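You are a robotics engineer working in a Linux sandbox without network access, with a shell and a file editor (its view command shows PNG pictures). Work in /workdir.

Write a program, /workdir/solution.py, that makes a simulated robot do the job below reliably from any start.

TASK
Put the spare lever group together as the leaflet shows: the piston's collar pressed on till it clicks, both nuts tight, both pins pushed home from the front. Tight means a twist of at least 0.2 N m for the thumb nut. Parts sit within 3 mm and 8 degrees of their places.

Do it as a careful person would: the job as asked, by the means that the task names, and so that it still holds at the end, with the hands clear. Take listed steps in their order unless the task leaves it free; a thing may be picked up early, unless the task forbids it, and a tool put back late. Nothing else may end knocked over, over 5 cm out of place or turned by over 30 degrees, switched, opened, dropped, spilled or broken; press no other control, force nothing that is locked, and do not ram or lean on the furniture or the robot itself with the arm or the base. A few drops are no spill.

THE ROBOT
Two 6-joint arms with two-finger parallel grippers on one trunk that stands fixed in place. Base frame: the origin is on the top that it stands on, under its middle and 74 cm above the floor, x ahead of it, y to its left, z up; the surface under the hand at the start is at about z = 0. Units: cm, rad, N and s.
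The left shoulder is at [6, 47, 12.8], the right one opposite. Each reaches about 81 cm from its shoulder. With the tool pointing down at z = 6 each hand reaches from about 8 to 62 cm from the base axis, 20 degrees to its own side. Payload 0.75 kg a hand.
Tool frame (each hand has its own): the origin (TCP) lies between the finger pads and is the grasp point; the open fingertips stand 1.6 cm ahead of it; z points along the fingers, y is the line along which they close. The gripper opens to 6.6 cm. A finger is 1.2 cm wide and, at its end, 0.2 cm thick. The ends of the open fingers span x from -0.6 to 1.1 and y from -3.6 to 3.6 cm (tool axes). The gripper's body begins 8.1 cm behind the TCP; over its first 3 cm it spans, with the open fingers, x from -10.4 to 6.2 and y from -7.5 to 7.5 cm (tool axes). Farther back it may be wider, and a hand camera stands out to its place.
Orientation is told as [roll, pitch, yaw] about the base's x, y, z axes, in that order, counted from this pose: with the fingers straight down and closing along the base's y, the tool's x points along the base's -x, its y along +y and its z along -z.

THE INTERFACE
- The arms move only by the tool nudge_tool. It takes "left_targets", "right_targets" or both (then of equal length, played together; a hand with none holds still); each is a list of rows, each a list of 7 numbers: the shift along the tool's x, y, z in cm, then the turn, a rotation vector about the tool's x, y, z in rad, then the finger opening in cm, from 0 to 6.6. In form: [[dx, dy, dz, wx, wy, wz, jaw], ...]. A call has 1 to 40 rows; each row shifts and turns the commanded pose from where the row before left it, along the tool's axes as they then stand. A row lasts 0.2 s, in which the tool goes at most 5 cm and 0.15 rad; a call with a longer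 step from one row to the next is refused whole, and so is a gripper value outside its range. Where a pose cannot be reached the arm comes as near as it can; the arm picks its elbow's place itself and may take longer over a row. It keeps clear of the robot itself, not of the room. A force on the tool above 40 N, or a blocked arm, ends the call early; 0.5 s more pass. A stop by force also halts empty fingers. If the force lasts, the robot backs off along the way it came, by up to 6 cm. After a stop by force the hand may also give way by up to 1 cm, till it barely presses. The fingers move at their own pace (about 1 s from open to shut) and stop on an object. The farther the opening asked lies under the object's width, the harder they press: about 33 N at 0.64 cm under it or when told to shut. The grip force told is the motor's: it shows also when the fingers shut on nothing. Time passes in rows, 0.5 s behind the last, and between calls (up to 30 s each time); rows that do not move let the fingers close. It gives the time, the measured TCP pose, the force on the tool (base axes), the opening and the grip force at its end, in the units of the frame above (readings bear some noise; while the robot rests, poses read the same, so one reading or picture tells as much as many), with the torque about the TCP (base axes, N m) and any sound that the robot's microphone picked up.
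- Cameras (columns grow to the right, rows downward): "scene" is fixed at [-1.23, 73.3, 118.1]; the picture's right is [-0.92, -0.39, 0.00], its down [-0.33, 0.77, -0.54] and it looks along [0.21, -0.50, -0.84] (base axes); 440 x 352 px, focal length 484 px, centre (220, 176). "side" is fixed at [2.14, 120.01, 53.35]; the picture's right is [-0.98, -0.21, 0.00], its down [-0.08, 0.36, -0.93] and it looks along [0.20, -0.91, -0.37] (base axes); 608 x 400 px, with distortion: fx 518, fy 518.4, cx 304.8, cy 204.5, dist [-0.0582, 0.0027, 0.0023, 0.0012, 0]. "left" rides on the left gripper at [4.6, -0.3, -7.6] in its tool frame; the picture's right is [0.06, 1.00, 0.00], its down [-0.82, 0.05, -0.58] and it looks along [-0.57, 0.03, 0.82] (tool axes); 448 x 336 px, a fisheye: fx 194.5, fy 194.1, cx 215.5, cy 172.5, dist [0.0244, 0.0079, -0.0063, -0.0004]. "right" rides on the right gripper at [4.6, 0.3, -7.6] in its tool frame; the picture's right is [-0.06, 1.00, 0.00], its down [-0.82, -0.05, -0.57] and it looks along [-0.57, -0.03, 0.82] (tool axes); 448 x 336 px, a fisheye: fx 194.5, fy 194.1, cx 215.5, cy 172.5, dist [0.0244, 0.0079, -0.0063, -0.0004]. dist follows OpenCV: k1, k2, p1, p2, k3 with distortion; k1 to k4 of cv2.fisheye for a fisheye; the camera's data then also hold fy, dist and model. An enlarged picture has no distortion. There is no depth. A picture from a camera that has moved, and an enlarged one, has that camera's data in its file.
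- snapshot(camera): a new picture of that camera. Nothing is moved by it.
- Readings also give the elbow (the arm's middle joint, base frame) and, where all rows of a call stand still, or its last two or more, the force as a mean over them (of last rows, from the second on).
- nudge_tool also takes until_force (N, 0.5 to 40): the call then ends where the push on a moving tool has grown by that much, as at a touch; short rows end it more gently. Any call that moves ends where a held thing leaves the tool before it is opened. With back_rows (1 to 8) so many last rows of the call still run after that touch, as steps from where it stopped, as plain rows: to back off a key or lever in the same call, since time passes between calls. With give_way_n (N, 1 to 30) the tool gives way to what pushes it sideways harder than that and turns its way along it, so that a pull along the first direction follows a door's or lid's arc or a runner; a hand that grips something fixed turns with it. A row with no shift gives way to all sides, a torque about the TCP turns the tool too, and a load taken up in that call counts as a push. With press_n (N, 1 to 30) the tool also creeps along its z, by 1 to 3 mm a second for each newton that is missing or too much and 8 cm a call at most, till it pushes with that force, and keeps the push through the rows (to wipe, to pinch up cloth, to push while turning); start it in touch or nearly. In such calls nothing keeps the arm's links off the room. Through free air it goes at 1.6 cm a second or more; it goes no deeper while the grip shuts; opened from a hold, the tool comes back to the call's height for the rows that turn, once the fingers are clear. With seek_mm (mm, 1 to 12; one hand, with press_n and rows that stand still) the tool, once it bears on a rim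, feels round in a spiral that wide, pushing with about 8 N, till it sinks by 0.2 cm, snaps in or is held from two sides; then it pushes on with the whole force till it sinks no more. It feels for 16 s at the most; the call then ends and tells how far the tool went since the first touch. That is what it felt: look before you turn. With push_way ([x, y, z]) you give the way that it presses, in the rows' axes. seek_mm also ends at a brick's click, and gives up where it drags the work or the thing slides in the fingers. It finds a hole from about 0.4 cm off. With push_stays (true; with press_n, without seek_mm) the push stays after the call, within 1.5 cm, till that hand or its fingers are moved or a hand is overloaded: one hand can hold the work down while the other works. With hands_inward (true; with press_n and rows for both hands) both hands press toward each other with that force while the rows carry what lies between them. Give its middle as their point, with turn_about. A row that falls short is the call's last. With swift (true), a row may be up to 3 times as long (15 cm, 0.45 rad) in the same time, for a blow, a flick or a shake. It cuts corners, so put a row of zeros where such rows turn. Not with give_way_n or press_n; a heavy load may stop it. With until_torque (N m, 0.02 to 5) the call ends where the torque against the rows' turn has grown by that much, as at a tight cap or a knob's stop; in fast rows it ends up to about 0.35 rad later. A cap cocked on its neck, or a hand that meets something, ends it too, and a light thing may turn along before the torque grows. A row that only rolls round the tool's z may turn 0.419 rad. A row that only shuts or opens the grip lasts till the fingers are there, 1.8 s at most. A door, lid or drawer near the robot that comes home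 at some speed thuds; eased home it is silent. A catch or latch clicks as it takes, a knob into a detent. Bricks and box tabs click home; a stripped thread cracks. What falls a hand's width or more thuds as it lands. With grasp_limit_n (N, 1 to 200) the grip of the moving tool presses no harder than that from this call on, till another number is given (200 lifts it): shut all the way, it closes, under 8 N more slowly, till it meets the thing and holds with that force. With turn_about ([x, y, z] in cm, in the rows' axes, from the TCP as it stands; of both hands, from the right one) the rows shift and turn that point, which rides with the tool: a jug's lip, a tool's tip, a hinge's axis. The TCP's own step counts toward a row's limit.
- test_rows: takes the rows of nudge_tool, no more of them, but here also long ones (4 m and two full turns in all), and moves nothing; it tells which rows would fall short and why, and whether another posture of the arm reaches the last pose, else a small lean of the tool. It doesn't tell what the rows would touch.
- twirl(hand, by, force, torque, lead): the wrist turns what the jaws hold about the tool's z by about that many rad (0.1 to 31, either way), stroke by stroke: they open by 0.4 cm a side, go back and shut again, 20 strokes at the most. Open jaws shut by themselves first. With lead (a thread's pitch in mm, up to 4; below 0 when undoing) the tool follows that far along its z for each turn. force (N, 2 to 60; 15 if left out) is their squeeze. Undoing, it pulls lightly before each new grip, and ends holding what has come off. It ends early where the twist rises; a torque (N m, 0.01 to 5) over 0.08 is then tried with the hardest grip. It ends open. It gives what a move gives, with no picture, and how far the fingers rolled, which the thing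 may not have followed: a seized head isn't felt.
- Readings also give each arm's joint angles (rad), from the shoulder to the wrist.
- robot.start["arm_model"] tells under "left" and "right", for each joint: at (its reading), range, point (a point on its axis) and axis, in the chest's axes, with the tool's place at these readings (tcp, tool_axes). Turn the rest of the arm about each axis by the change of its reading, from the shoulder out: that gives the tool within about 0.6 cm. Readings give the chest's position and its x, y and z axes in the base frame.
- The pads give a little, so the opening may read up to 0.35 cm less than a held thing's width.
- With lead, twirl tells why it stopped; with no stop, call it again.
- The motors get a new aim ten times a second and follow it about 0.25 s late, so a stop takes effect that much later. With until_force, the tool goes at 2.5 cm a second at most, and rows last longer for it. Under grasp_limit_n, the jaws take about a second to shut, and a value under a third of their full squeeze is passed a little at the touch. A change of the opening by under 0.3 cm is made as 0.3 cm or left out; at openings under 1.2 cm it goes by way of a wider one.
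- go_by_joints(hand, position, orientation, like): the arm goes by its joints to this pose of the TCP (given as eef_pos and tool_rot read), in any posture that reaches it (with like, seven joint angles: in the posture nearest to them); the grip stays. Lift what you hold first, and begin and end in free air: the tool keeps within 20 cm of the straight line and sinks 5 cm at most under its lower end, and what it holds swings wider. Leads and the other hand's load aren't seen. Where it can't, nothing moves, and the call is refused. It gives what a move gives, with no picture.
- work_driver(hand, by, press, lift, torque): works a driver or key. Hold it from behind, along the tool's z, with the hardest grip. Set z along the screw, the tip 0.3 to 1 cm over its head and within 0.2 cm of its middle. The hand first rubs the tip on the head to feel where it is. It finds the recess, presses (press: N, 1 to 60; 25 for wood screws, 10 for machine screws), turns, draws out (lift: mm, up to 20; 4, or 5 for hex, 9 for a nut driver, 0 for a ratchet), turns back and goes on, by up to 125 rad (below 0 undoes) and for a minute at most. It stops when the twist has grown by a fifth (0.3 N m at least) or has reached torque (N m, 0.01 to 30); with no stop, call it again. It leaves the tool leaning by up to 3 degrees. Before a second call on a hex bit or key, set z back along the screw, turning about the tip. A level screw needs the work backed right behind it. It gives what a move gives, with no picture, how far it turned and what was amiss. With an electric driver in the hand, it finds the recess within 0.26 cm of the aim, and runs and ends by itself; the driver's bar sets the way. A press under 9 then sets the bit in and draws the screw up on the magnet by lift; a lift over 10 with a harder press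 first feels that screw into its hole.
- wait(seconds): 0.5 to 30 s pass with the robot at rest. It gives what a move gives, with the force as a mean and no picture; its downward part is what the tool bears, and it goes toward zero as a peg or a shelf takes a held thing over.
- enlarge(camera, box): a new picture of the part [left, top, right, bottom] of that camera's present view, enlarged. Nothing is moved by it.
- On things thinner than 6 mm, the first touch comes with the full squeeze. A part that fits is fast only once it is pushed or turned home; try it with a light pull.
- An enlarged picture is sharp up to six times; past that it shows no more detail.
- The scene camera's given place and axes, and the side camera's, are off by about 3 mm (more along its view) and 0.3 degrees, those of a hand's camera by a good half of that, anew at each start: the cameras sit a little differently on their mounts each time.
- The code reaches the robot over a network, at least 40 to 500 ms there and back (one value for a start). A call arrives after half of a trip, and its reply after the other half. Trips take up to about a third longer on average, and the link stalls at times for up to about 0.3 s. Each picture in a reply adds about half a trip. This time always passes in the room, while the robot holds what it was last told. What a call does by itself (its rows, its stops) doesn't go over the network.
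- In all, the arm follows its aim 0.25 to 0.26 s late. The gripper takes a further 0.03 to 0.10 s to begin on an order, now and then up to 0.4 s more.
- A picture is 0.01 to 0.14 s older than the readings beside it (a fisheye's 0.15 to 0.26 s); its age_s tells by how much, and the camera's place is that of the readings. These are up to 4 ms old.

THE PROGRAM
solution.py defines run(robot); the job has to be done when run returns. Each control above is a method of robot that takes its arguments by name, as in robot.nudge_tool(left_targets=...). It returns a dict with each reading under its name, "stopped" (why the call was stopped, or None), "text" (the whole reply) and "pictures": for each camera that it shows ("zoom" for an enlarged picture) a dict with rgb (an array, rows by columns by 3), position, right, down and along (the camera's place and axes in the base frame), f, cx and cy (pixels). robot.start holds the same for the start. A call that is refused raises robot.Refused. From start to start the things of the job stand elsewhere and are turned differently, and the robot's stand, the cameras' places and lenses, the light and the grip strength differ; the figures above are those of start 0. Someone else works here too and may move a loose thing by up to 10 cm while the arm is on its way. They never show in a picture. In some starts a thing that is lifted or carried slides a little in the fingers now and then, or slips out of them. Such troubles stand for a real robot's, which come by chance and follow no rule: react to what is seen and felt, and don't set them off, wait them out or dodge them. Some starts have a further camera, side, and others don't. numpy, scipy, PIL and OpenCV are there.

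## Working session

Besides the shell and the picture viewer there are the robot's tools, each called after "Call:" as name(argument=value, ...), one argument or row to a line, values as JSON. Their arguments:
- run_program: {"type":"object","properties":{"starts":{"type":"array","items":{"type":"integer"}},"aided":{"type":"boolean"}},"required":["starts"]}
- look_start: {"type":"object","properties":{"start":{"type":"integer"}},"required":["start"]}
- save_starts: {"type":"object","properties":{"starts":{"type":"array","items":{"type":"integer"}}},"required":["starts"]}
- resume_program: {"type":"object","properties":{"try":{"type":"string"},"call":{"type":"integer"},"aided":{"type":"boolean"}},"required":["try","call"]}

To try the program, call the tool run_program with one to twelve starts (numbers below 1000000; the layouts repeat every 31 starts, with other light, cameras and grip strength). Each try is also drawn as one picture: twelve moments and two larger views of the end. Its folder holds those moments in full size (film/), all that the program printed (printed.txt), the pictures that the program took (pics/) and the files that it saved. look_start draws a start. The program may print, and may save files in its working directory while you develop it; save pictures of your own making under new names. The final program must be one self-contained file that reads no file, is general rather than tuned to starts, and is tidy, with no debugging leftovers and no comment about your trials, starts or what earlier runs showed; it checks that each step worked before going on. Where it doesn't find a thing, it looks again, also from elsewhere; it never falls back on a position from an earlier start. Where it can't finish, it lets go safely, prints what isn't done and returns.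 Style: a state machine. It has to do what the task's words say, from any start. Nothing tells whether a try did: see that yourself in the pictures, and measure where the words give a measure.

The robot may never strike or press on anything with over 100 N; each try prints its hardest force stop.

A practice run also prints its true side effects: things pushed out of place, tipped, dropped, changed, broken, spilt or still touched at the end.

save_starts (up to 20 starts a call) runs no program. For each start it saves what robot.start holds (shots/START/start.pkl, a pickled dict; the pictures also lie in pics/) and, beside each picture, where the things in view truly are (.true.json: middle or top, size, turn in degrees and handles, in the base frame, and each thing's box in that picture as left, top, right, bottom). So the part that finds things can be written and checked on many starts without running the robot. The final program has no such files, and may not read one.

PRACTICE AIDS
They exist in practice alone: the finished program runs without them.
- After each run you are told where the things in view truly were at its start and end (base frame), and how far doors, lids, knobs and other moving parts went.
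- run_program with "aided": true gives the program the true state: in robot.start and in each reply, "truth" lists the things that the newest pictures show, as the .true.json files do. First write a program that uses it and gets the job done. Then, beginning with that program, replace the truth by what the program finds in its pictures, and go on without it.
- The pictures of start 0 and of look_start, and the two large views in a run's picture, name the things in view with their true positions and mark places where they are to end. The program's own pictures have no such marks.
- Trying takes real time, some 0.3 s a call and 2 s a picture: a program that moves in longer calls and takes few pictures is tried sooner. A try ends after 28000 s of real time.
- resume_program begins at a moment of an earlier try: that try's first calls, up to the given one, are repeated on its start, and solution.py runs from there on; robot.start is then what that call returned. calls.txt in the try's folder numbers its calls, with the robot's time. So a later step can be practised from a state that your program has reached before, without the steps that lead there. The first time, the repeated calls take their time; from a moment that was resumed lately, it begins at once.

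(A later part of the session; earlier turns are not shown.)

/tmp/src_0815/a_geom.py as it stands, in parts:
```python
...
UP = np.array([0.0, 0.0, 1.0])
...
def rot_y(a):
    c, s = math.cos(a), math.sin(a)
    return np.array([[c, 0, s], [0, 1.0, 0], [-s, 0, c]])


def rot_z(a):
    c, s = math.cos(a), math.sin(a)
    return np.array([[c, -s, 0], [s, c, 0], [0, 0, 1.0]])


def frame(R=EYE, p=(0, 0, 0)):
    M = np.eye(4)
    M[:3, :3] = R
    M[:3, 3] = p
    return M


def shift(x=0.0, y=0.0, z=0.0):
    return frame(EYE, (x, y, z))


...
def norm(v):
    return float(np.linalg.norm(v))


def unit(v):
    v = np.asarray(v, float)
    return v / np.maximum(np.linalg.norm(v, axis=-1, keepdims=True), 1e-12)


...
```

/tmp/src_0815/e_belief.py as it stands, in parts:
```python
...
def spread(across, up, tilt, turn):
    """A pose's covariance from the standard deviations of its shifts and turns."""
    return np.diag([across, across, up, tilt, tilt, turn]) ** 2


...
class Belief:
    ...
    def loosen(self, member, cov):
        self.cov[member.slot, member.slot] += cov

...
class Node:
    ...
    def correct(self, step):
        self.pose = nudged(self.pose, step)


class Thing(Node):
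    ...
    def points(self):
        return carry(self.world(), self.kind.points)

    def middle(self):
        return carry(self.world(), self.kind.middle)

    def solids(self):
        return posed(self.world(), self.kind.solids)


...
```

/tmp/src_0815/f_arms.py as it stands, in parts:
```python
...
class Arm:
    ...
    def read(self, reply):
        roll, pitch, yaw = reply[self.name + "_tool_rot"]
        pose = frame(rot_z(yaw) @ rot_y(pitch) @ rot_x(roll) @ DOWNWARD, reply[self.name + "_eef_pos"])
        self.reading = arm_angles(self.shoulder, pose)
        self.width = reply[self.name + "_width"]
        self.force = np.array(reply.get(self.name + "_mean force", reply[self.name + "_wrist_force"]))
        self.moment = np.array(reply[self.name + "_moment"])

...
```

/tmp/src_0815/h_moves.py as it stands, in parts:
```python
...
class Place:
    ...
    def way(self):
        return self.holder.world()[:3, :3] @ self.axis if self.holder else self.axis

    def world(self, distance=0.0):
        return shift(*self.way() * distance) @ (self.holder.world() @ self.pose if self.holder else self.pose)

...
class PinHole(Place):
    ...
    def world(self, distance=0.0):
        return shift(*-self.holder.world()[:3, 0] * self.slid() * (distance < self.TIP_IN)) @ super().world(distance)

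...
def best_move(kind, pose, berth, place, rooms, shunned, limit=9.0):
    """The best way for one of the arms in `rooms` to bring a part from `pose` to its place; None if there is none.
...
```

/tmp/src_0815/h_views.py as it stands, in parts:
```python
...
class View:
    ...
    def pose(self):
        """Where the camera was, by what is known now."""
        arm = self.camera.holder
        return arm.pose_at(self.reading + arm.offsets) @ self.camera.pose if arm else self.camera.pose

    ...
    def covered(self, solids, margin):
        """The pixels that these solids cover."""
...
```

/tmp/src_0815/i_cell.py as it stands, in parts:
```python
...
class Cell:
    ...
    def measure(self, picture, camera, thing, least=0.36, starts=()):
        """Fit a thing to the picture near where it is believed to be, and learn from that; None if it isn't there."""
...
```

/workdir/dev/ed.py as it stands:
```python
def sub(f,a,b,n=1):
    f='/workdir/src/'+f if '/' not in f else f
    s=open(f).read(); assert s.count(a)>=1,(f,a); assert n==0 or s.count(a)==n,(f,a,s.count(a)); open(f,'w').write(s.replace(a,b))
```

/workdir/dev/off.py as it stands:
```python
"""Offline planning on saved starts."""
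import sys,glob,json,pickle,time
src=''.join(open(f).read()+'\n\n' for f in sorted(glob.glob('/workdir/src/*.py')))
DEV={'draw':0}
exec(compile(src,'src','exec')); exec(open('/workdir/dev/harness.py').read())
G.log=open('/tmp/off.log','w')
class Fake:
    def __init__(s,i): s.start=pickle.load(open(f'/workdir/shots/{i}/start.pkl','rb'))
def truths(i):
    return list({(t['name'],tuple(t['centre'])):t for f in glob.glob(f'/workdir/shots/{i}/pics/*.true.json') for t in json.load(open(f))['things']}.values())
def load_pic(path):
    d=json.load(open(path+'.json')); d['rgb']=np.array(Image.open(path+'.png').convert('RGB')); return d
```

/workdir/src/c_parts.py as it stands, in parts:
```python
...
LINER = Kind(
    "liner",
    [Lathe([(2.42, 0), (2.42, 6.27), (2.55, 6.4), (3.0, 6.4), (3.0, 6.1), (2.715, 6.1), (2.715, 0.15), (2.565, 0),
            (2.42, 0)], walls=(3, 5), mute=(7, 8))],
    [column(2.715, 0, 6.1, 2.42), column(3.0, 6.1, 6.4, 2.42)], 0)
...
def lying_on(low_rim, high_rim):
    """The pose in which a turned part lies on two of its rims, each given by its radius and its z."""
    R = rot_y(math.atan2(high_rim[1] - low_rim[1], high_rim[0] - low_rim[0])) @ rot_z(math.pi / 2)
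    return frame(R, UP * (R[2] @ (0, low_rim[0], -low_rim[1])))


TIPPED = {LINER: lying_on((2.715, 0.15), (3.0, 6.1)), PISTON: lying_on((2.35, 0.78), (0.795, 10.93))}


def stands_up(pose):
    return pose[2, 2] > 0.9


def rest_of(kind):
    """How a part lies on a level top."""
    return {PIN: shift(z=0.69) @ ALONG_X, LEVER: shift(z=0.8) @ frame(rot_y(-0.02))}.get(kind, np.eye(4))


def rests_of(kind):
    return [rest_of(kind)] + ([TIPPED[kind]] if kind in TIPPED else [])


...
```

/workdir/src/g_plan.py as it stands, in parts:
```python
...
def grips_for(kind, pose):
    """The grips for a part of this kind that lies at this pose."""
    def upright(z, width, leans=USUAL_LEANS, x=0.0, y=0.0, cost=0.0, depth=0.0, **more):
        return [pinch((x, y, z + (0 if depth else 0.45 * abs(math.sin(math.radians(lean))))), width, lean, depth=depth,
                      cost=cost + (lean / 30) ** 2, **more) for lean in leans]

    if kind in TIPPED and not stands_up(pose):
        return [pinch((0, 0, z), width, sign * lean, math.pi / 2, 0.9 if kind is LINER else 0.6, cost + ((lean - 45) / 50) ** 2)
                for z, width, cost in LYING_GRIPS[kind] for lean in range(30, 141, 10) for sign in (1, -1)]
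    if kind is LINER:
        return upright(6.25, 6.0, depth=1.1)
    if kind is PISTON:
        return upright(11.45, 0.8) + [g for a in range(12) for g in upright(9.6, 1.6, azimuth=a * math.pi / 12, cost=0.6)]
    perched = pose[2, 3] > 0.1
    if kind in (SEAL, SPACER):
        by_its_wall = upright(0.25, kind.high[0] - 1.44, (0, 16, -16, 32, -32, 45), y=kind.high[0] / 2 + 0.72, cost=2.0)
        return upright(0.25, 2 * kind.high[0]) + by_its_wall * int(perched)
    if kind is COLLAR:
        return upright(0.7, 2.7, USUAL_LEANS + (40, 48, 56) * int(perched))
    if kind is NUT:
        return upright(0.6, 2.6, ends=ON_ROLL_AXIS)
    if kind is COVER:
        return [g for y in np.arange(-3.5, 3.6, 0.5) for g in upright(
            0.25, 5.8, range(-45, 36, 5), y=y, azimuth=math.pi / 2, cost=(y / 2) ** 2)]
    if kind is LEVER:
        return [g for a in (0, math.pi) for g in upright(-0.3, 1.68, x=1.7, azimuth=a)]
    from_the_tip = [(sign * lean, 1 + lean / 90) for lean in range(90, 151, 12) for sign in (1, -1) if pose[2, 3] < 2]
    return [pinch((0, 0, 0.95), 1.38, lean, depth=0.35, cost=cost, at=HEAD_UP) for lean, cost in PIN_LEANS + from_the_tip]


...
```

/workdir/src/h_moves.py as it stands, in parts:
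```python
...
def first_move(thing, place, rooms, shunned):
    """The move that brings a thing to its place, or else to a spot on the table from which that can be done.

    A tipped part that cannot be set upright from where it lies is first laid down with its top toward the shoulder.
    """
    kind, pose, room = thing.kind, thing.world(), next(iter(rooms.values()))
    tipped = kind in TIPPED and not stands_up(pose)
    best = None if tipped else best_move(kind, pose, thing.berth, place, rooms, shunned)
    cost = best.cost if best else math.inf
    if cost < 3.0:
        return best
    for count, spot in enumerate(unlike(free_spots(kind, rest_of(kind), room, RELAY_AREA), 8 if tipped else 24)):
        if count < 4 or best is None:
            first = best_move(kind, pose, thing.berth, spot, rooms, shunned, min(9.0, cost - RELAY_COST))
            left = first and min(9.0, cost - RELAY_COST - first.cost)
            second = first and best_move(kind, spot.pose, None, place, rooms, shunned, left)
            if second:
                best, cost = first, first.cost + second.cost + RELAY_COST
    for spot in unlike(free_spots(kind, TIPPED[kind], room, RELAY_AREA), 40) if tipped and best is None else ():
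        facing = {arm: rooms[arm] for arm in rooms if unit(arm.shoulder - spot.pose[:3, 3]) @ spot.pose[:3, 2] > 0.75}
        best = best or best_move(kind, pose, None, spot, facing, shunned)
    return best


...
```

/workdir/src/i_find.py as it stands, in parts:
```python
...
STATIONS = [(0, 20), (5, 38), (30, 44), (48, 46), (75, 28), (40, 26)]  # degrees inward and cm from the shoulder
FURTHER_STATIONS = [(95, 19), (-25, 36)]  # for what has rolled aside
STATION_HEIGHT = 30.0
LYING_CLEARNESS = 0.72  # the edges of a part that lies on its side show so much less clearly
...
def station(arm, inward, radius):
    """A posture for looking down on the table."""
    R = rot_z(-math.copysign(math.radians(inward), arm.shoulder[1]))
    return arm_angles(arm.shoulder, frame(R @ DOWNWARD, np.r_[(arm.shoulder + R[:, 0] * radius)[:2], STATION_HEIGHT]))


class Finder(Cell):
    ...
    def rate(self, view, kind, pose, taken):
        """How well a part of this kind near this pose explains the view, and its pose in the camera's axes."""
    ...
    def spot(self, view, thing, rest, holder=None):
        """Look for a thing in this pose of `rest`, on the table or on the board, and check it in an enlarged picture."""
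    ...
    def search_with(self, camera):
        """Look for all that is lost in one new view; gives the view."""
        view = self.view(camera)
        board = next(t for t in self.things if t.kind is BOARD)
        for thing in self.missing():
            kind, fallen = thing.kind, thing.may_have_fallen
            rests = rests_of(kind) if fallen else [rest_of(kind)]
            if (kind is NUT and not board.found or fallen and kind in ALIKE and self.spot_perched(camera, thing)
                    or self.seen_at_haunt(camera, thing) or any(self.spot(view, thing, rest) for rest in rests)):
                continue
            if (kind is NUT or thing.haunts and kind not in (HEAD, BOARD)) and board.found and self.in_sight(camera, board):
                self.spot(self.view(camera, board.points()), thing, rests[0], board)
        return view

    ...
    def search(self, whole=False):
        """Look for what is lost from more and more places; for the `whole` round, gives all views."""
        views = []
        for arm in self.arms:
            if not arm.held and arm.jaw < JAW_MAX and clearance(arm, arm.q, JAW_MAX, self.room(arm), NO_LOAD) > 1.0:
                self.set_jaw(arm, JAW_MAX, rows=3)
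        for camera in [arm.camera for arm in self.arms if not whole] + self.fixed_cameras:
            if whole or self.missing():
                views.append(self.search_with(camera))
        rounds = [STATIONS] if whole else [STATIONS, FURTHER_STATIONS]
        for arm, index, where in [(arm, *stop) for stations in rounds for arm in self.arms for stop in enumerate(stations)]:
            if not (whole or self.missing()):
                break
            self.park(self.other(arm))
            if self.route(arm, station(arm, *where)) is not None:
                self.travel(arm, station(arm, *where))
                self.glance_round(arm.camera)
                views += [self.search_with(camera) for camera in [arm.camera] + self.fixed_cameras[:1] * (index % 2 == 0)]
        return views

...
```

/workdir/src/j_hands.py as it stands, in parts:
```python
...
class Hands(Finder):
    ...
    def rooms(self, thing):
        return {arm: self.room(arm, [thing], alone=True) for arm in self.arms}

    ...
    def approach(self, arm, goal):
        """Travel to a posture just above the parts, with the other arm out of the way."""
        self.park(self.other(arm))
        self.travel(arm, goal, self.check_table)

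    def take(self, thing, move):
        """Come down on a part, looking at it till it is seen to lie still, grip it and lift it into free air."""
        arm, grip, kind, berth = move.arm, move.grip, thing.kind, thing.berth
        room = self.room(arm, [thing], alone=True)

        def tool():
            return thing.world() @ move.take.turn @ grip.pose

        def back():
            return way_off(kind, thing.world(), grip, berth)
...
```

```bash
cd /workdir && sed -n '/^ 113 /,$p' runs/086_start267/log.txt | grep -a "see liner OK\|STATE\|PRINT\|heard\|PLAN\|rate.* liner.* 0\.[3-9][0-9] edges" | cut -c1-190 | head -50; sed -n '/^ 57[5-9] /,/^ 586 /p' runs/086_start267/log.txt | cut -c1-200 | head -40
```

```text
 113  128.7     . nudge l 19  pos [39.1  29.1  24.26] F [-2.   0.9 -1.2] M [-0.04  0.01 -0.02] w 0.0 26.1 ['heard: thud', 'stopped in row 8 (left hand): the held thing left the tool; the com
 113  128.7  PRINT Trouble while trying to put the liner in: the left arm stopped in row 8 (left hand): the held thing left the tool; the commanded pose is now the measured one
 113  128.7  STATE recover | put the liner in | real 192 cpu 32
 116  133.1  STATE search | put the liner in | real 193 cpu 32
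 168  135.1        rate side liner [42.75 12.25] 0.42 edges 0.46
 169  135.1        rate side liner [42.23 13.11] 0.42 edges 0.46
 170  135.1        rate side liner [42.18  6.27] 0.30 edges 0.29
 171  135.1        rate side liner [41.97  6.82] 0.47 edges 0.45
 171  135.1       see liner OK score 0.42 n 272 chi 22.7 off [ 0.04  0.06 -0.23] [ 0.2  0.8 -1.7] sd 5.00 err [ 1.33 -3.34 -0.36] tilt 87.6/180 yaw 122.6/-59.0 cpu 0.0
 171  135.1  STATE fetch | put the liner in | real 263 cpu 54
 174  181.2  PRINT Trouble while trying to put the liner in: not in its place: liner
 174  181.2  STATE recover | put the liner in | real 279 cpu 62
 174  181.2  STATE search | put the liner in | real 279 cpu 62
 223  181.2        rate side liner [42.33 13.01] 0.41 edges 0.45
 224  181.2        rate side liner [42.86 12.19] 0.41 edges 0.45
 225  181.2        rate side liner [41.7  13.77] 0.41 edges 0.45
 226  181.2        rate side liner [47.35 11.31] 0.42 edges 0.42
 226  181.2        rate side liner [42.17  7.55] 0.46 edges 0.43
 227  181.2        rate side liner [42.77  5.35] 0.46 edges 0.43
 267  239.6        rate left liner [42.88 12.37] 0.67 edges 0.87
 268  239.6        rate left liner [42.46 15.64] 0.70 edges 0.58
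 268  239.6        rate left liner [43.07  9.28] 0.54 edges 0.42
 269  239.6        rate left liner [43.53  8.91] 0.52 edges 0.42
 269  239.6        rate left liner [42.45 15.2 ] 0.69 edges 0.58
 270  239.6        rate left liner [42.53  8.95] 0.54 edges 0.42
 270  239.6        rate left liner [42.61 15.34] 0.59 edges 0.48
 351  290.8        rate left liner [40.45 14.49] 0.40 edges 0.30
 351  290.8        rate left liner [45.13 10.14] 0.31 edges 0.25
 352  290.8        rate left liner [40.14 14.11] 0.42 edges 0.31
 352  290.8        rate left liner [45.26 10.27] 0.34 edges 0.26
 353  290.8        rate left liner [40.63 14.38] 0.43 edges 0.32
 521  425.9  PRINT Trouble while trying to put the liner in: not found: liner
 521  425.9  STATE recover | put the liner in | real 743 cpu 184
 521  425.9  STATE search | put the liner in | real 743 cpu 184
 566  425.9        rate side liner [42.58 12.52] 0.42 edges 0.47
 566  425.9       see liner OK score 0.54 n 355 chi 2.4 off [-0.11 -0.11  0.9 ] [-0.4  0.1 -0.2] sd 5.00 err [-0.05 -0.42 -0.  ] tilt 0.1/180 yaw -0.0/-59.0 cpu 0.0
 566  425.9  STATE fetch | put the liner in | real 789 cpu 199
 573  464.3      see liner OK score 0.38 n 632 chi 4.8 off [ 0.3  -0.4  -0.28] [ 0.2 -0.3 -0.2] sd 0.26 err [-0.34  0.04 -0.  ] tilt 0.1/180 yaw -0.0/-59.0 cpu 0.2
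 575  464.3      see liner OK score 0.39 n 618 chi 0.6 off [ 0.    0.01 -0.01] [ 0.1 -0.2 -0.1] sd 0.11 err [-0.34  0.04 -0.01] tilt 0.1/180 yaw -0.0/-59.0 cpu 0.2
 580  471.3      see liner OK score 0.44 n 620 chi 0.6 off [-0.04 -0.04  0.  ] [ 0.  -0.1 -0.1] sd 0.11 err [-0.37  0.02 -0.02] tilt 0.1/180 yaw -0.0/-59.0 cpu 0.2
 585  477.8  PRINT Trouble while trying to put the liner in: the grip on the liner is 5.26 cm wide
 585  477.8  STATE recover | put the liner in | real 799 cpu 200
 587  481.6  STATE give_up | put the liner in | real 800 cpu 200
 587  481.6  STATE finish | put the liner in | real 800 cpu 200
 589  488.7  PRINT Not done: put the liner in; put the piston in; put the first seal on; put the spacer ring on; put the second seal on; put the collar on; press the collar till it clicks; p
 575  464.3      see liner OK score 0.39 n 618 chi 0.6 off [ 0.    0.01 -0.01] [ 0.1 -0.2 -0.1] sd 0.11 err [-0.34  0.04 -0.01] tilt 0.1/180 yaw -0.0/-59.0 cpu 0.2
 576  466.8   . nudge l 4  pos [43.21 11.81 10.9 ] F [ 11.6 -10.3   1.5] M [ 0.12  0.24 -0.04] w 6.59 0.1  
 576  466.8     settled across 0.06 along 0.37 turn 0.3 band [0.8  0.71 0.83 1.42 0.9  0.4 ]
 576  466.8   ease(left,_,1.50)
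 577  468.2    . nudge l 4  pos [43.22 11.77 10.26] F [ 2.5 -2.9  4.3] M [0.21 0.15 0.01] w 6.59 0.0  
 578  470.2    . nudge l 7  pos [43.23 11.81  9.17] F [ 1.7 -2.3  4.4] M [0.24 0.18 0.  ] w 6.59 0.1  
 579  471.3    . nudge l 2  pos [43.21 11.83  8.94] F [-3.   2.7  1.8] M [ 0.12  0.06 -0.01] w 6.59 0.1  
 579  471.3    -> -0.09
 579  471.3     settled across 0.04 along -0.10 turn 0.3 band [0.8  0.71 0.83 1.42 0.9  0.4 ]
 579  471.3   sight(left,liner)
 580  471.3      see liner OK score 0.44 n 620 chi 0.6 off [-0.04 -0.04  0.  ] [ 0.  -0.1 -0.1] sd 0.11 err [-0.37  0.02 -0.02] tilt 0.1/180 yaw -0.0/-59.0 cpu 0.2
 580  471.3     settled across 0.08 along -0.08 turn 0.3 band [0.8  0.71 0.83 1.42 0.9  0.4 ]
 580  471.3   ease(left,_,0.90)
 581  473.0    . nudge l 4  pos [43.23 11.8   8.  ] F [ 1.7 -1.4  3.7] M [0.23 0.17 0.  ] w 6.59 0.0  
 582  474.4    . nudge l 4  pos [43.31 11.76  7.07] F [ 1.9 -2.   3.8] M [0.2  0.19 0.02] w 6.59 0.1  
 582  474.4    -> 0.02
 583  475.5   . nudge l 2  pos [43.25 11.93  7.  ] F [ 7.6 -6.7 -0.7] M [-0.24 -0.18  0.02] w 6.59 0.1  
 583  475.5     settled across 0.15 along -0.05 turn 0.3 band [0.8  0.73 0.84 1.42 0.9  0.4 ]
 584  476.3   . nudge l 1  pos [43.27 11.97  6.99] F [-0.7  1.4 -0.2] M [-0.1  -0.01 -0.01] w 6.59 0.1  
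 585  477.8   . nudge l 1 {'grasp_limit_n': 200} pos [43.27 11.97  7.  ] F [ 1.2 -0.9  0.9] M [-0.02  0.12 -0.01] w 5.26 33.4  
 585  477.8  TRACE take < fetch
 585  477.8  CHECKPOINT t585 585
 585  477.8  PRINT Trouble while trying to put the liner in: the grip on the liner is 5.26 cm wide
 585  477.8  STATE recover | put the liner in | real 799 cpu 200
 585  477.8  check_load(left,_)
 585  477.8  retreat(left)
 586  479.6   . nudge l 3 {'grasp_limit_n': 200} pos [43.28 11.97  7.  ] F [-1.5  1.2 -0.7] M [ 0.02 -0.04 -0.02] w 6.08 0.0  
```

```bash
cd /workdir && grep -a "held thing left" runs/086_start269/log.txt runs/086_start271/log.txt runs/086_start270/log.txt| grep -a nudge | cut -c1-200; sed -n '/^ 556 /,/^ 587 /p' runs/086_start271/log.txt | grep -a "see lever\|STATE\|PRINT\|heard\|PLAN\|DROP\|grasp_l" | cut -c1-200 | head -30;  sed -n '/^ 555 /,/^ 570 /p' runs/086_start274/log.txt | grep -a "see lever\|STATE\|PRINT\|heard\|PLAN\|DROP\|grasp_l" | cut -c1-200 | head -12; sed -n '/^ 430 /,/^ 448 /p' runs/086_start273/log.txt | grep -a "see cover\|STATE\|PRINT\|heard\|PLAN\|DROP\|grasp_l" | cut -c1-200 | head -16; cat dev/ng.py
```

```text
runs/086_start269/log.txt: 207  253.9     . nudge l 20  pos [39.24 14.74 14.09] F [-1.4  2.4 -1. ] M [-0.17 -0.11 -0.02] w 0.0 23.8 ['stopped in row 5 (left hand): the held thing left the tool; the co
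runs/086_start271/log.txt: 201  282.4   . nudge l 9  pos [48.24  4.33  7.89] F [-6.1  7.1 -2.6] M [-0.1  -0.23  0.  ] w 0.0 24.2 ['stopped in row 9 (left hand): the held thing left the tool; the comma
runs/086_start271/log.txt: 360  528.7     . nudge r 30  pos [ 29.96 -24.89  17.7 ] F [2.3 2.6 3.3] M [-0.26  0.21  0.  ] w 0.0 25.7 ['stopped in row 6 (right hand): the held thing left the tool; the c
runs/086_start270/log.txt: 437  671.8     . nudge l 24  pos [13.46 12.96 14.86] F [ 1.2 -4.   2.5] M [0.24 0.03 0.  ] w 0.0 22.4 ['stopped in row 6 (left hand): the held thing left the tool; the comma
 556  828.0     . nudge r 17  pos [ 42.37 -22.1   21.53] F [-4.1 -2.4 -1.1] M [-0.01  0.15  0.07] w 0.0 24.5 ['heard: thud'] 
 556  828.0     DROPPED lever 10 [ 42.75 -21.53  21.24]
 556  828.0  PRINT Trouble while trying to put the lever on: the right arm DROP
 556  828.0  STATE recover | put the lever on | real 661 cpu 83
 558  830.7   . nudge r 3 {'grasp_limit_n': 200} pos [ 42.35 -22.05  21.5 ] F [-7.  -2.4 -3.2] M [-0.02 -0.25 -0.06] w 0.8 0.0  
 559  832.5  STATE search | put the lever on | real 663 cpu 83
 564  834.6       see lever REJECTED score 0.35 n 363 chi 4.1 off [-0.1   0.2  -0.09] [ 1.2 -0.8 -1.1] sd 0.26 err [-0.22 -1.4   0.08] tilt 0.4/0 yaw -107.0/-105.0 cpu 0.3
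 565  834.6       see lever REJECTED score 0.57 n 382 chi 3.0 off [-0.99  0.88 -0.63] [-0.1 -1.8 -1.5] sd 1.01 err [-0.22 -1.4   0.08] tilt 0.4/0 yaw -107.0/-105.0 cpu 0.4
 566  834.6       see lever REJECTED score 0.07 n 192 chi 11.5 off [-0.65  0.22 -0.18] [0.1 1.5 1.1] sd 0.25 err [ 1.73  4.61 -2.99] tilt 1.1/0 yaw -101.5/-105.0 cpu 0.2
 567  834.6       see lever REJECTED score 0.16 n 154 chi 12.3 off [ 1.84  0.08 -0.14] [ 3.8 -5.3 -7.3] sd 1.01 err [ 1.73  4.61 -2.99] tilt 1.1/0 yaw -101.5/-105.0 cpu 0.3
 570  834.6       see lever OK score 0.63 n 524 chi 24.6 off [ 0.23  0.95 -0.43] [-0.3 -1.6 -1.5] sd 0.29 err [-0.13 -0.89  0.01] tilt 0.3/0 yaw -105.0/-105.0 cpu 0.4
 570  834.6  STATE fetch | put the lever on | real 685 cpu 90
 576  848.1      see lever OK score 0.60 n 519 chi 12.6 off [-0.11 -0.03 -0.37] [ 0.1  0.7 -1.3] sd 0.19 err [-0.06 -1.33  0.07] tilt 0.7/0 yaw -104.0/-105.0 cpu 0.5
 578  848.1      see lever OK score 0.59 n 500 chi 1.8 off [-0.01  0.05 -0.03] [ 0.  -0.1 -0.3] sd 0.11 err [-0.06 -1.38  0.09] tilt 0.9/0 yaw -104.0/-105.0 cpu 0.3
 581  853.8      see lever OK score 0.44 n 497 chi 7.6 off [ 0.   -0.14  0.03] [-0.1 -0.1  0.1] sd 0.11 err [-0.09 -1.39  0.02] tilt 0.9/0 yaw -104.1/-105.0 cpu 0.5
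 586  860.6   . nudge r 1 {'grasp_limit_n': 200} pos [ 40.98 -27.96   5.83] F [-0.4  0.7  0.7] M [-0.01  0.01  0.01] w 0.89 33.2  
 586  860.6  PRINT Trouble while trying to put the lever on: the grip on the lever is 0.89 cm wide
 586  860.6  STATE recover | put the lever on | real 700 cpu 92
 587  862.0   . nudge r 3 {'grasp_limit_n': 200} pos [ 40.99 -27.95   5.85] F [ 0.1  0.1 -0.8] M [-0.05 -0.02  0.02] w 1.69 0.1  
 555  814.3   . nudge r 1 {'grasp_limit_n': 200} pos [ 38.84 -21.56   5.76] F [-3.3 -0.7 -0.2] M [ 0.04 -0.24 -0.1 ] w 1.63 32.7  
 557  816.4     see lever OK score 0.70 n 475 chi 0.2 off [ 0.01 -0.    0.  ] [0.  0.3 0.2] sd 0.14 err [-0.05 -0.65  0.07] tilt 0.4/0 yaw -89.1/-88.0 cpu 0.4
 557  816.4  PLAN right cost 1.18 grip 0.64 home
 557  816.4  STATE fit | put the lever on | real 674 cpu 85
 558  821.2     . nudge r 13  pos [ 38.78 -20.63  20.51] F [-7.  -4.9 -3.5] M [ 0.13 -0.18 -0.08] w 0.0 25.0 ['heard: thud'] 
 558  821.2     DROPPED lever 6 [ 38.79 -21.42  20.05]
 558  821.2  PRINT Trouble while trying to put the lever on: the right arm DROP
 558  821.2  STATE recover | put the lever on | real 675 cpu 85
 560  824.0   . nudge r 3 {'grasp_limit_n': 200} pos [ 38.81 -20.6   20.54] F [-5.3 -2.5 -1.8] M [ 0.   -0.02 -0.01] w 0.82 0.0  
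 561  825.9  STATE search | put the lever on | real 676 cpu 85
 566  828.0       see lever REJECTED score 0.56 n 413 chi 2.2 off [-0.36 -0.04  0.04] [-0.2 -0.4 -0.2] sd 0.26 err [-0.18 -1.02  0.04] tilt 0.9/0 yaw -89.1/-88.0 cpu 0.1
 567  828.0       see lever REJECTED score 0.57 n 413 chi 0.2 off [-0.35 -0.05  0.08] [-0.2 -0.3 -0.2] sd 1.01 err [-0.18 -1.02  0.04] tilt 0.9/0 yaw -89.1/-88.0 cpu 0.7
 430  653.5   . nudge r 1 {'grasp_limit_n': 200} pos [ 27.24 -26.87   3.61] F [ 0.2 -0.5  0.6] M [-0.09  0.13  0.05] w 5.77 28.5  
 432  655.2     see cover OK score 0.80 n 421 chi 0.0 off [-0.   -0.01  0.02] [0. 0. 0.] sd 0.15 err [ 0.12 -0.05  0.04] tilt 0.1/0 yaw -59.9/-60.0 cpu 0.2
 432  655.2  PLAN right cost 3.85 grip 2.00 home
 432  655.2  STATE fit | put the cover on | real 523 cpu 55
 433  661.2     . nudge r 17  pos [ 20.72 -32.28  20.9 ] F [ 0.2  0.1 -0.6] M [ 0.03 -0.09  0.02] w 0.0 21.8 ['heard: thud'] 
 433  661.2     DROPPED cover 10 [ 21.04 -32.48  20.78]
 433  661.2  PRINT Trouble while trying to put the cover on: the right arm DROP
 433  661.2  STATE recover | put the cover on | real 525 cpu 55
 435  664.3   . nudge r 3 {'grasp_limit_n': 200} pos [ 20.72 -32.29  20.89] F [2.  2.1 1.4] M [-0.16  0.14  0.04] w 0.81 0.0  
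 436  666.2  STATE search | put the cover on | real 526 cpu 55
 441  670.7       see cover REJECTED score 0.15 n 288 chi 19.5 off [ 0.77 -0.26 -0.06] [ 0.1 -0.1  2.9] sd 0.23 err [-2.85 -2.83 -1.6 ] tilt 0.0/8 yaw -58.3/-60.0 cpu 0.1
 442  670.7       see cover REJECTED score 0.14 n 311 chi 2.8 off [ 0.78 -1.24 -0.17] [ 0.4 -0.8  3.3] sd 1.00 err [-2.85 -2.83 -1.6 ] tilt 0.0/8 yaw -58.3/-60.0 cpu 0.3
 444  670.7       see cover REJECTED score 0.15 n 362 chi 14.3 off [-0.59 -0.68  0.26] [-0.1 -1.   1. ] sd 0.27 err [3.55 2.64 0.24] tilt 0.2/8 yaw -60.0/-60.0 cpu 0.2
 445  670.7       see cover REJECTED score 0.35 n 363 chi 9.3 off [ 2.65 -0.84  0.24] [-0.5 -2.   4.9] sd 1.02 err [3.55 2.64 0.24] tilt 0.2/8 yaw -60.0/-60.0 cpu 0.3
 446  670.7       see cover REJECTED score 0.17 n 248 chi 29.5 off [ 0.01 -0.05  0.  ] [0.3 2.9 5.4] sd 0.27 err [-2.85 -2.83 -1.6 ] tilt 0.0/8 yaw -58.3/-60.0 cpu 0.1
 447  670.7       see cover OK score 0.68 n 261 chi 22.6 off [-3.6  -0.03 -0.13] [ 0.  -1.8  6.5] sd 1.02 err [ 0.24 -1.28 -1.58] tilt 4.9/8 yaw -62.8/-60.0 cpu 0.3
exec(open('/workdir/dev/off.py').read())
def topview(cell,out,thing=None):
    S=9; im=np.full((110*S,75*S,3),255,np.uint8)
    def px(p): return np.c_[p[:,0]*S+5*S,(55-p[:,1])*S].astype(np.int32)
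    c=cell.clutter
    for i,j in np.argwhere(c.solid.any(2)):
        h=np.flatnonzero(c.solid[i,j]).max(); p=px(np.array([c.LOW+(i,j,0)]))[0]; cv2.rectangle(im,tuple(map(int,p-4)),tuple(map(int,p+4)),(255,int(220-h*7),int(220-h*7)),-1)
    for s in cell.stands(): cv2.polylines(im,[cv2.convexHull(px(solid_skin(s,1.0)))],True,(0,0,0))
    for t in cell.things:
        if t.placed:
            for s in t.solids(): cv2.polylines(im,[cv2.convexHull(px(solid_skin(s,0.5)))],True,(0,160,0) if t is thing else (0,0,255),2 if t is thing else 1)
    Image.fromarray(im).save(out)
if __name__=='__main__':
  for k,a in enumerate(sys.argv[1:]):
    job=restore('/workdir/runs/%s_start%s/ck_%s.pkl'%tuple(a.split(':')),None); cell=job.cell; thing=job.step.thing; kind=thing.kind; pose=thing.world()
    cell.reckon_with(kind.kg); rooms=cell.rooms(thing); topview(cell,f'/tmp/top{k}.png',thing)
    print(a,kind.name,thing.middle(),'axis',pose[:3,2])
    for arm,room in rooms.items():
        out=[]
        for g in grips_for(kind,pose):
            best=None
            for turn in turns_of(kind):
                q=arm.reach(pose@turn@g.pose)
                if q is not None:
                    e=elbow_room(arm,q,wide_for(g),room)
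                    if best is None or e>best: best=e
            st=stand_to_take(arm,kind,pose,g,room,None,9.0)
            out.append(('-' if best is None else f'{best:.1f}')+(f'*{st.cost:.1f}' if st else ''))
        print(' ',arm.name,' '.join(out))
```

```bash
cd /workdir && cat src/d_vision.py; python3 dev/ng.py 086:274:t569 086:273:t447 2>&1 | cut -c1-400
```

```text
# ---------------------------------------------------------------- pictures, and fitting shapes to their edges

class Picture:
    """A camera's picture with its lens; `pose` is the camera's place as the robot tells it."""

    BINS = 8

    def __init__(self, data):
        self.rgb = np.asarray(data["rgb"])
        self.height, self.width = self.rgb.shape[:2]
        self.f = np.array([data["f"], data.get("fy", data["f"])], float)
        self.centre = np.array([data["cx"], data["cy"]], float)
        self.lens, self.dist = data.get("model"), np.array(data.get("dist", ()), float)
        u, _, vt = np.linalg.svd(np.array([data["right"], data["down"], data["along"]], float).T)
        self.pose = frame(u @ vt, data["position"])
        self._gradient, self._maps = None, {}

    def project(self, points):
        """Pixels (whole numbers at their middles) of points given in the camera's axes."""
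        points = np.asarray(points, float)
        xy, z = points[..., :2], points[..., 2:]
        if self.lens == "fisheye":
            r = np.linalg.norm(xy, axis=-1, keepdims=True) + 1e-9
            a = np.minimum(np.arctan2(r, z), 1.6)
            xy = xy / r * a * (1 + sum(k * a ** (2 * i + 2) for i, k in enumerate(self.dist)))
        else:
            xy = xy / np.maximum(z, 0.05)
            if len(self.dist):
                k1, k2, p1, p2, k3 = self.dist
                x, y = xy[..., :1], xy[..., 1:]
                s = np.minimum(x * x + y * y, 2.0)
                xy = xy * (1 + k1 * s + k2 * s * s + k3 * s ** 3) + np.concatenate(
                    [2 * p1 * x * y + p2 * (s + 2 * x * x), p1 * (s + 2 * y * y) + 2 * p2 * x * y], -1)
        return xy * self.f + self.centre - 0.5

    def shows(self, uv, margin=3):
        inside = ((uv[..., 0] > margin) & (uv[..., 0] < self.width - 1 - margin)
                  & (uv[..., 1] > margin) & (uv[..., 1] < self.height - 1 - margin))
        if self.lens == "fisheye":
            inside &= np.linalg.norm((uv - self.centre) / self.f, axis=-1) < 1.08
        return inside

    @property
    def gradient(self):
        """Colour gradients along the columns and rows, with the darks stretched."""
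        if self._gradient is None:
            image = cv2.GaussianBlur(np.sqrt(self.rgb.astype(np.float32) + 8) * 22, (0, 0), 0.7)
            self._gradient = [cv2.Sobel(image, cv2.CV_32F, i, 1 - i, ksize=3, scale=1 / 8) for i in (1, 0)]
        return self._gradient

    def edge_maps(self, blur):
        """For each direction, how near each pixel is to an edge that runs across it, from 0 to 1."""
        if blur not in self._maps:
            gx, gy = self.gradient
            xx, yy, xy = (gx * gx).sum(2), (gy * gy).sum(2), (gx * gy).sum(2)
            angle = 0.5 * np.arctan2(2 * xy, xx - yy)
            power = np.sqrt(xx + yy)
            power = power ** 2 / (power ** 2 + 5.0 ** 2) * (power >= 0.8 * cv2.dilate(power, np.ones((3, 3))))
            disc = cv2.getStructuringElement(cv2.MORPH_ELLIPSE, (2 * int(blur) + 1,) * 2)
            maps = []
            for b in range(self.BINS):
                off = wrap(angle - b * math.pi / self.BINS, math.pi)
                near = cv2.dilate((power * np.exp(-(off / 0.33) ** 2)).astype(np.float32), disc)
                maps.append(cv2.GaussianBlur(near, (0, 0), 0.6 * blur))
            self._maps[blur] = np.array(maps)
        return self._maps[blur]

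    def edge_nearness(self, uv, normal, blur):
        """How near each of these pixels is to an edge across its normal; middling for those outside the picture."""
        bins = np.round(np.arctan2(normal[..., 1], normal[..., 0]) / math.pi * self.BINS).astype(int) % self.BINS
        u, v = np.moveaxis(np.round(uv).astype(int), -1, 0)
        inside = (v >= 0) & (v < self.height) & (u >= 0) & (u < self.width)
        return np.where(inside, self.edge_maps(blur)[bins, v * inside, u * inside], 0.25)

    def edges_across(self, uv, normal, reach):
        """The strength, from 0 to 1, and the exact offset of the edges on each normal within reach."""
        offsets = np.arange(-reach - 1, reach + 2, dtype=np.float32)
        along = np.c_[-normal[:, 1], normal[:, 0]]
        spots = uv[:, None] + normal[:, None] * offsets[None, :, None]
        gx, gy = (sum(cv2.remap(g, (spots + along[:, None] * s).astype(np.float32), None, cv2.INTER_LINEAR)
                      for s in (-1.5, 0, 1.5)) / 3 for g in self.gradient)
        nx, ny = normal[:, 0, None, None], normal[:, 1, None, None]
        across = np.linalg.norm(gx * nx + gy * ny, axis=2)
        aside = np.linalg.norm(gy * nx - gx * ny, axis=2)[:, 1:-1]
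        before, here, after = across[:, :-2], across[:, 1:-1], across[:, 2:]
        peak = (here > before) & (here >= after)
        fine = 0.5 * (before - after) / np.minimum(before - 2 * here + after, -1e-6)
        strength = peak * here ** 2 / (here ** 2 + 4.0 ** 2) * np.exp(-(np.arctan2(aside, here) / 0.45) ** 2)
        strength *= (here / (here + 25.0)) ** 0.3 * 1.25
        return np.minimum(strength, 1), offsets[1:-1] + np.clip(fine, -0.5, 0.5)


class Fit:
    """A body's pose in a camera's axes, what the edges tell about it, and how well they match."""

    def __init__(self, pose, info, score, count):
        self.pose, self.info, self.score, self.count = pose, info, score, count


def edge_samples(picture, body, pose, blockers, spacing, most=900):
    """Evenly spread points on the body's edges that the picture should show."""
    eye = inv(pose)[:3, 3]
    pixel = max(norm(pose[:3, 3]), 6.0) / picture.f[0]
    points, tangents = visible_edges(body, eye, max(0.05, spacing * pixel), [(inv(pose) @ M, b) for M, b in blockers])
    uv, _, length = project_edges(picture, pose, points, tangents)
    keep = np.flatnonzero(picture.shows(uv) & (carry(pose, points)[:, 2] > 1) & (length * pixel > 0.2))
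    if len(keep) > most:
        keep = keep[np.linspace(0, len(keep) - 1, most).astype(int)]
    return points[keep], tangents[keep]


def project_edges(picture, pose, points, tangents):
    uv = picture.project(carry(pose, points))
    run = (picture.project(carry(pose, points + 0.01 * tangents)) - uv) / 0.01
    return uv, unit(np.c_[-run[:, 1], run[:, 0]]), np.linalg.norm(run, axis=1)


def edge_slopes(picture, pose, points, normal):
    """How far each point moves along its normal, in pixels, for a step of the pose."""
    where = carry(pose, points)
    uv = picture.project(where)
    slope = np.stack([((picture.project(where + 1e-3 * e) - uv) * normal).sum(1) / 1e-3 for e in EYE], 1)
    return np.c_[slope, np.cross(where - pose[:3, 3], slope)]


def match_edges(picture, uv, normal, sigma):
    """For each point: the offset to its edge, the weight of that, and how sure the match is."""
    strength, offset = picture.edges_across(uv, normal, int(math.ceil(3 * sigma)))
    near = strength * np.exp(-0.5 * (offset / sigma) ** 2)
    total = near.sum(1)
    return (near * offset).sum(1) / (total + 1e-9), total / (total + 0.15), near.max(1)


def refine(picture, body, pose, guess, spread, blockers=(), sigmas=(4, 2.5, 1.5, 1.0)):
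    """Pull the pose onto the picture's edges; `guess` with its covariance `spread` holds what they leave open."""
    prior = np.linalg.inv(spread)
    for sigma in sigmas:
        points, tangents = edge_samples(picture, body, pose, blockers, 4)
        if len(points) < 8:
            return None
        for _ in range(4):
            uv, normal, _ = project_edges(picture, pose, points, tangents)
            offset, weight, sure = match_edges(picture, uv, normal, sigma)
            slopes = edge_slopes(picture, pose, points, normal)
            weight = weight / (1.2 ** 2 + sigma ** 2)
            info = slopes.T @ (slopes * weight[:, None])
            step = np.linalg.solve(info + prior, slopes.T @ (weight * offset) * 1.3 + prior @ gap(pose, guess))
            pose = nudged(pose, step)
            if np.abs(slopes @ step).max() < 0.1 * sigma:
                break
    return Fit(pose, info, float(sure.mean()), len(points))


def slide(picture, body, pose, spread, blockers, tries):
    """Slide the body's outline over the picture as far as `spread` allows; gives the best places with their scores."""
    points, tangents = edge_samples(picture, body, pose, blockers, 7, 260)
    if len(points) < 8:
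        return []
    uv, normal, _ = project_edges(picture, pose, points, tangents)
    moves = np.stack([edge_slopes(picture, pose, points, np.tile(e, (len(points), 1))).mean(0) for e in np.eye(2)])
    wander = moves @ spread @ moves.T + np.eye(2)
    reach = np.minimum(3 * np.sqrt(np.diag(wander)), 130)
    pitch = max(1, int(round(reach.max() / 28)))
    du, dv = (np.arange(-(r // pitch), r // pitch + 1).astype(int) * pitch for r in reach)
    offsets = np.stack(np.meshgrid(du, dv), -1)
    nearness = picture.edge_nearness(uv[:, None, None] + offsets, normal[:, None, None], max(2, pitch))
    score = (nearness.mean(0) - 0.004 * (offsets @ np.linalg.inv(wander) * offsets).sum(-1)).astype(np.float32)
    peaks = np.argwhere(score >= cv2.dilate(score, np.ones((5, 5))))
    peaks = sorted(peaks, key=lambda p: -score[p[0], p[1]])[:tries]
    gain = spread @ moves.T @ np.linalg.inv(wander)
    return [(float(score[i, j]), nudged(pose, gain @ offsets[i, j])) for i, j in peaks]


def locate(picture, body, guess, spread, blockers=(), starts=None, tries=3):
    """The best fit of a body near a guess, in the camera's axes; None if the picture does not show it."""
    if starts is None:
        starts = [guess] + [nudged(guess, sign * s) for s in unsure_steps(picture, body, guess, spread)
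                            for sign in (1, -1)]
    found = sorted((c for pose in starts for c in slide(picture, body, pose, spread, blockers, 2)), key=lambda c: -c[0])
    fits = [refine(picture, body, pose, guess, spread, blockers) for _, pose in found[:tries]]
    fits = [f for f in fits if f]
    prior = np.linalg.inv(spread)
    return max(fits, key=lambda f: f.score - 0.002 * gap(f.pose, guess) @ prior @ gap(f.pose, guess), default=None)


def unsure_steps(picture, body, pose, spread):
    """Likely steps of the pose that change the outline by more than a slide."""
    points, tangents = edge_samples(picture, body, pose, (), 10, 150)
    if len(points) < 8:
        return []
    slopes = [edge_slopes(picture, pose, points, np.tile(e, (len(points), 1))) for e in np.eye(2)]
    bend = np.vstack([s - s.mean(0) for s in slopes]) / math.sqrt(len(points))
    root = np.linalg.cholesky(spread)
    _, size, ways = np.linalg.svd(bend @ root, full_matrices=False)
    return [root @ way * k for s, way in zip(size[:3], ways) for k in ((0.8, 1.7) if s > 5 else (1.2,)) if s > 2]


086:274:t569 lever [ 39.72 -26.07   1.05] axis [0.   0.04 1.  ]
  left - - - - - - - - - - - - - - - - - - - -
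  right -2.6 -2.6 -2.6 -3.0 -2.5 -3.3 -2.8 -3.5 -3.6 -4.0 -2.6 -2.6 -2.6 -2.7 -3.1 -2.7 -3.5 -3.6 -3.7 -4.3
086:273:t447 cover [ 21.44 -32.58   0.52] axis [-0.08 -0.03  1.  ]
  left - - - - - - - - - - - - - - - - - - - - - - - - - - - - - - - - - - - - - - - - - - - - - - - - - - - - - - - - - - - - - - - - - - - - - - - - - - - - - - - - - - - - - - - - - - - - - - - - - - - - - - - - - - - - - - - - - - - - - - - - - - - - - - - - - - - - - - - - - - - - - - - - - - - - - - - - - - - - - - - - - - - - - - - - - - - - - - - - - - - - - - - - - - - - - - - - - - - - -
  right - - - - - - - -2.1 -1.8 -1.9 -1.9 -1.9 -2.1 -2.9 -3.7 -3.8 -3.5 - - - - - - - -2.6 -1.9 -1.9 -1.7 -1.8 -2.5 -3.3 -3.9 -3.8 -3.9 - - - - - - - -3.0 -2.2 -1.9 -1.5 -2.1 -3.0 -3.8 -3.9 -3.9 -3.7 - - - - - - -3.8 -3.4 -2.6 -1.8 -1.7 -2.6 -3.4 -3.8 -3.8 -3.7 -3.9 - - - - - - -4.0 -3.8 -3.0 -2.2 -2.2 -3.0 -3.8 -3.7 -3.7 -3.9 -3.5 - - - - - - -3.9 -3.8 -3.4 -2.6 -2.6 -3.4 -3.8 -3.9 -3.7 -3.7 -3.9
```

```bash
cd /workdir && cat > /tmp/e3.py <<'EOF'
exec(open('dev/ed.py').read())
sub('i_find.py','''FURTHER_STATIONS = [(95, 19), (-25, 36)]  # for what has rolled aside
''','''NEAR_STATION = (95, 19)  # for what has rolled up to an arm's foot
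''')
sub('i_find.py','''        rounds = [STATIONS] if whole else [STATIONS, FURTHER_STATIONS]
        for arm, index, where in [(arm, *stop) for stations in rounds for arm in self.arms for stop in enumerate(stations)]:
''','''        for arm, (index, where) in itertools.product(self.arms, enumerate(STATIONS + [NEAR_STATION] * (not whole))):
''')
sub('i_find.py','''    R = rot_z(-math.copysign(math.radians(inward), arm.shoulder[1]))
''','''    R = rot_z(-math.radians(inward) * np.sign(arm.shoulder[1]))
''')
sub('c_parts.py','''def rest_of(kind):
''','''def is_tipped(kind, pose):
    return kind in TIPPED and not stands_up(pose)


def rest_of(kind):
''')
sub('c_parts.py','''PISTON: lying_on((2.35, 0.78), (0.795, 10.93))}
''','''PISTON: lying_on((2.35, 0.78), (0.795, 10.93))}
END_FOR_END = shift(z=6.4) @ frame(rot_y(math.pi))  # the liner, turned over
''')
sub('g_plan.py','''    if kind in TIPPED and not stands_up(pose):
''','''    if is_tipped(kind, pose):
''')
sub('h_moves.py','''    tipped = kind in TIPPED and not stands_up(pose)
''','''    tipped, upside_down = is_tipped(kind, pose), pose[2, 2] < -0.9
''')
sub('h_moves.py','''    A tipped part that cannot be set upright from where it lies is first laid down with its top toward the shoulder.
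''','''    A tipped part that cannot be set upright from where it lies is first laid down with its top toward the shoulder,
    and one that is upside down is first laid down in any way.
''')
sub('h_moves.py','''        facing = {arm: rooms[arm] for arm in rooms if unit(arm.shoulder - spot.pose[:3, 3]) @ spot.pose[:3, 2] > 0.75}
        best = best or best_move(kind, pose, None, spot, facing, shunned)
''','''        facing = {arm: rooms[arm] for arm in rooms if unit(arm.shoulder - spot.pose[:3, 3]) @ spot.pose[:3, 2] > 0.75}
        best = best or best_move(kind, pose, None, spot, rooms if upside_down else facing, shunned)
''')
sub('i_find.py','''            rests = rests_of(kind) if fallen else [rest_of(kind)]
''','''            rests = rests_of(kind) + [END_FOR_END] * (kind is LINER) if fallen else [rest_of(kind)]
''')
sub('j_hands.py','''    def take(self, thing, move):
''','''    def inspect(self, thing):
        """Look down on a fallen part: it may lie higher, more tilted or farther along than it seemed, or turned over."""
        arm = min(self.arms, key=lambda arm: norm(thing.middle() - arm.shoulder))
        ahead, outward = (thing.middle() - arm.shoulder)[:2] * (1, np.sign(arm.shoulder[1]))
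        inward, radius = -math.degrees(math.atan2(outward, ahead)), np.clip(math.hypot(ahead, outward) - 7, 19, 46)
        self.approach(arm, station(arm, inward, radius))
        view = self.view(arm.camera, thing.surroundings(2.5))
        if thing.kind is LINER:
            taken = view.covered(self.solids([thing, thing.holder]), 0)
            ratings = [self.rate(view, LINER, thing.world() @ turn, taken)[0] for turn in (np.eye(4), END_FOR_END)]
        self.belief.loosen(thing, spread(1.2, 1.2, 0.08, 0.06))
        self.measure(view.picture, arm.camera, thing, 0.45)
        thing.correct(np.r_[UP * max(0.0, -thing.points()[:, 2].min()), 0, 0, 0])

    def take(self, thing, move):
''')
EOF
echo skip
```

```text
skip
```

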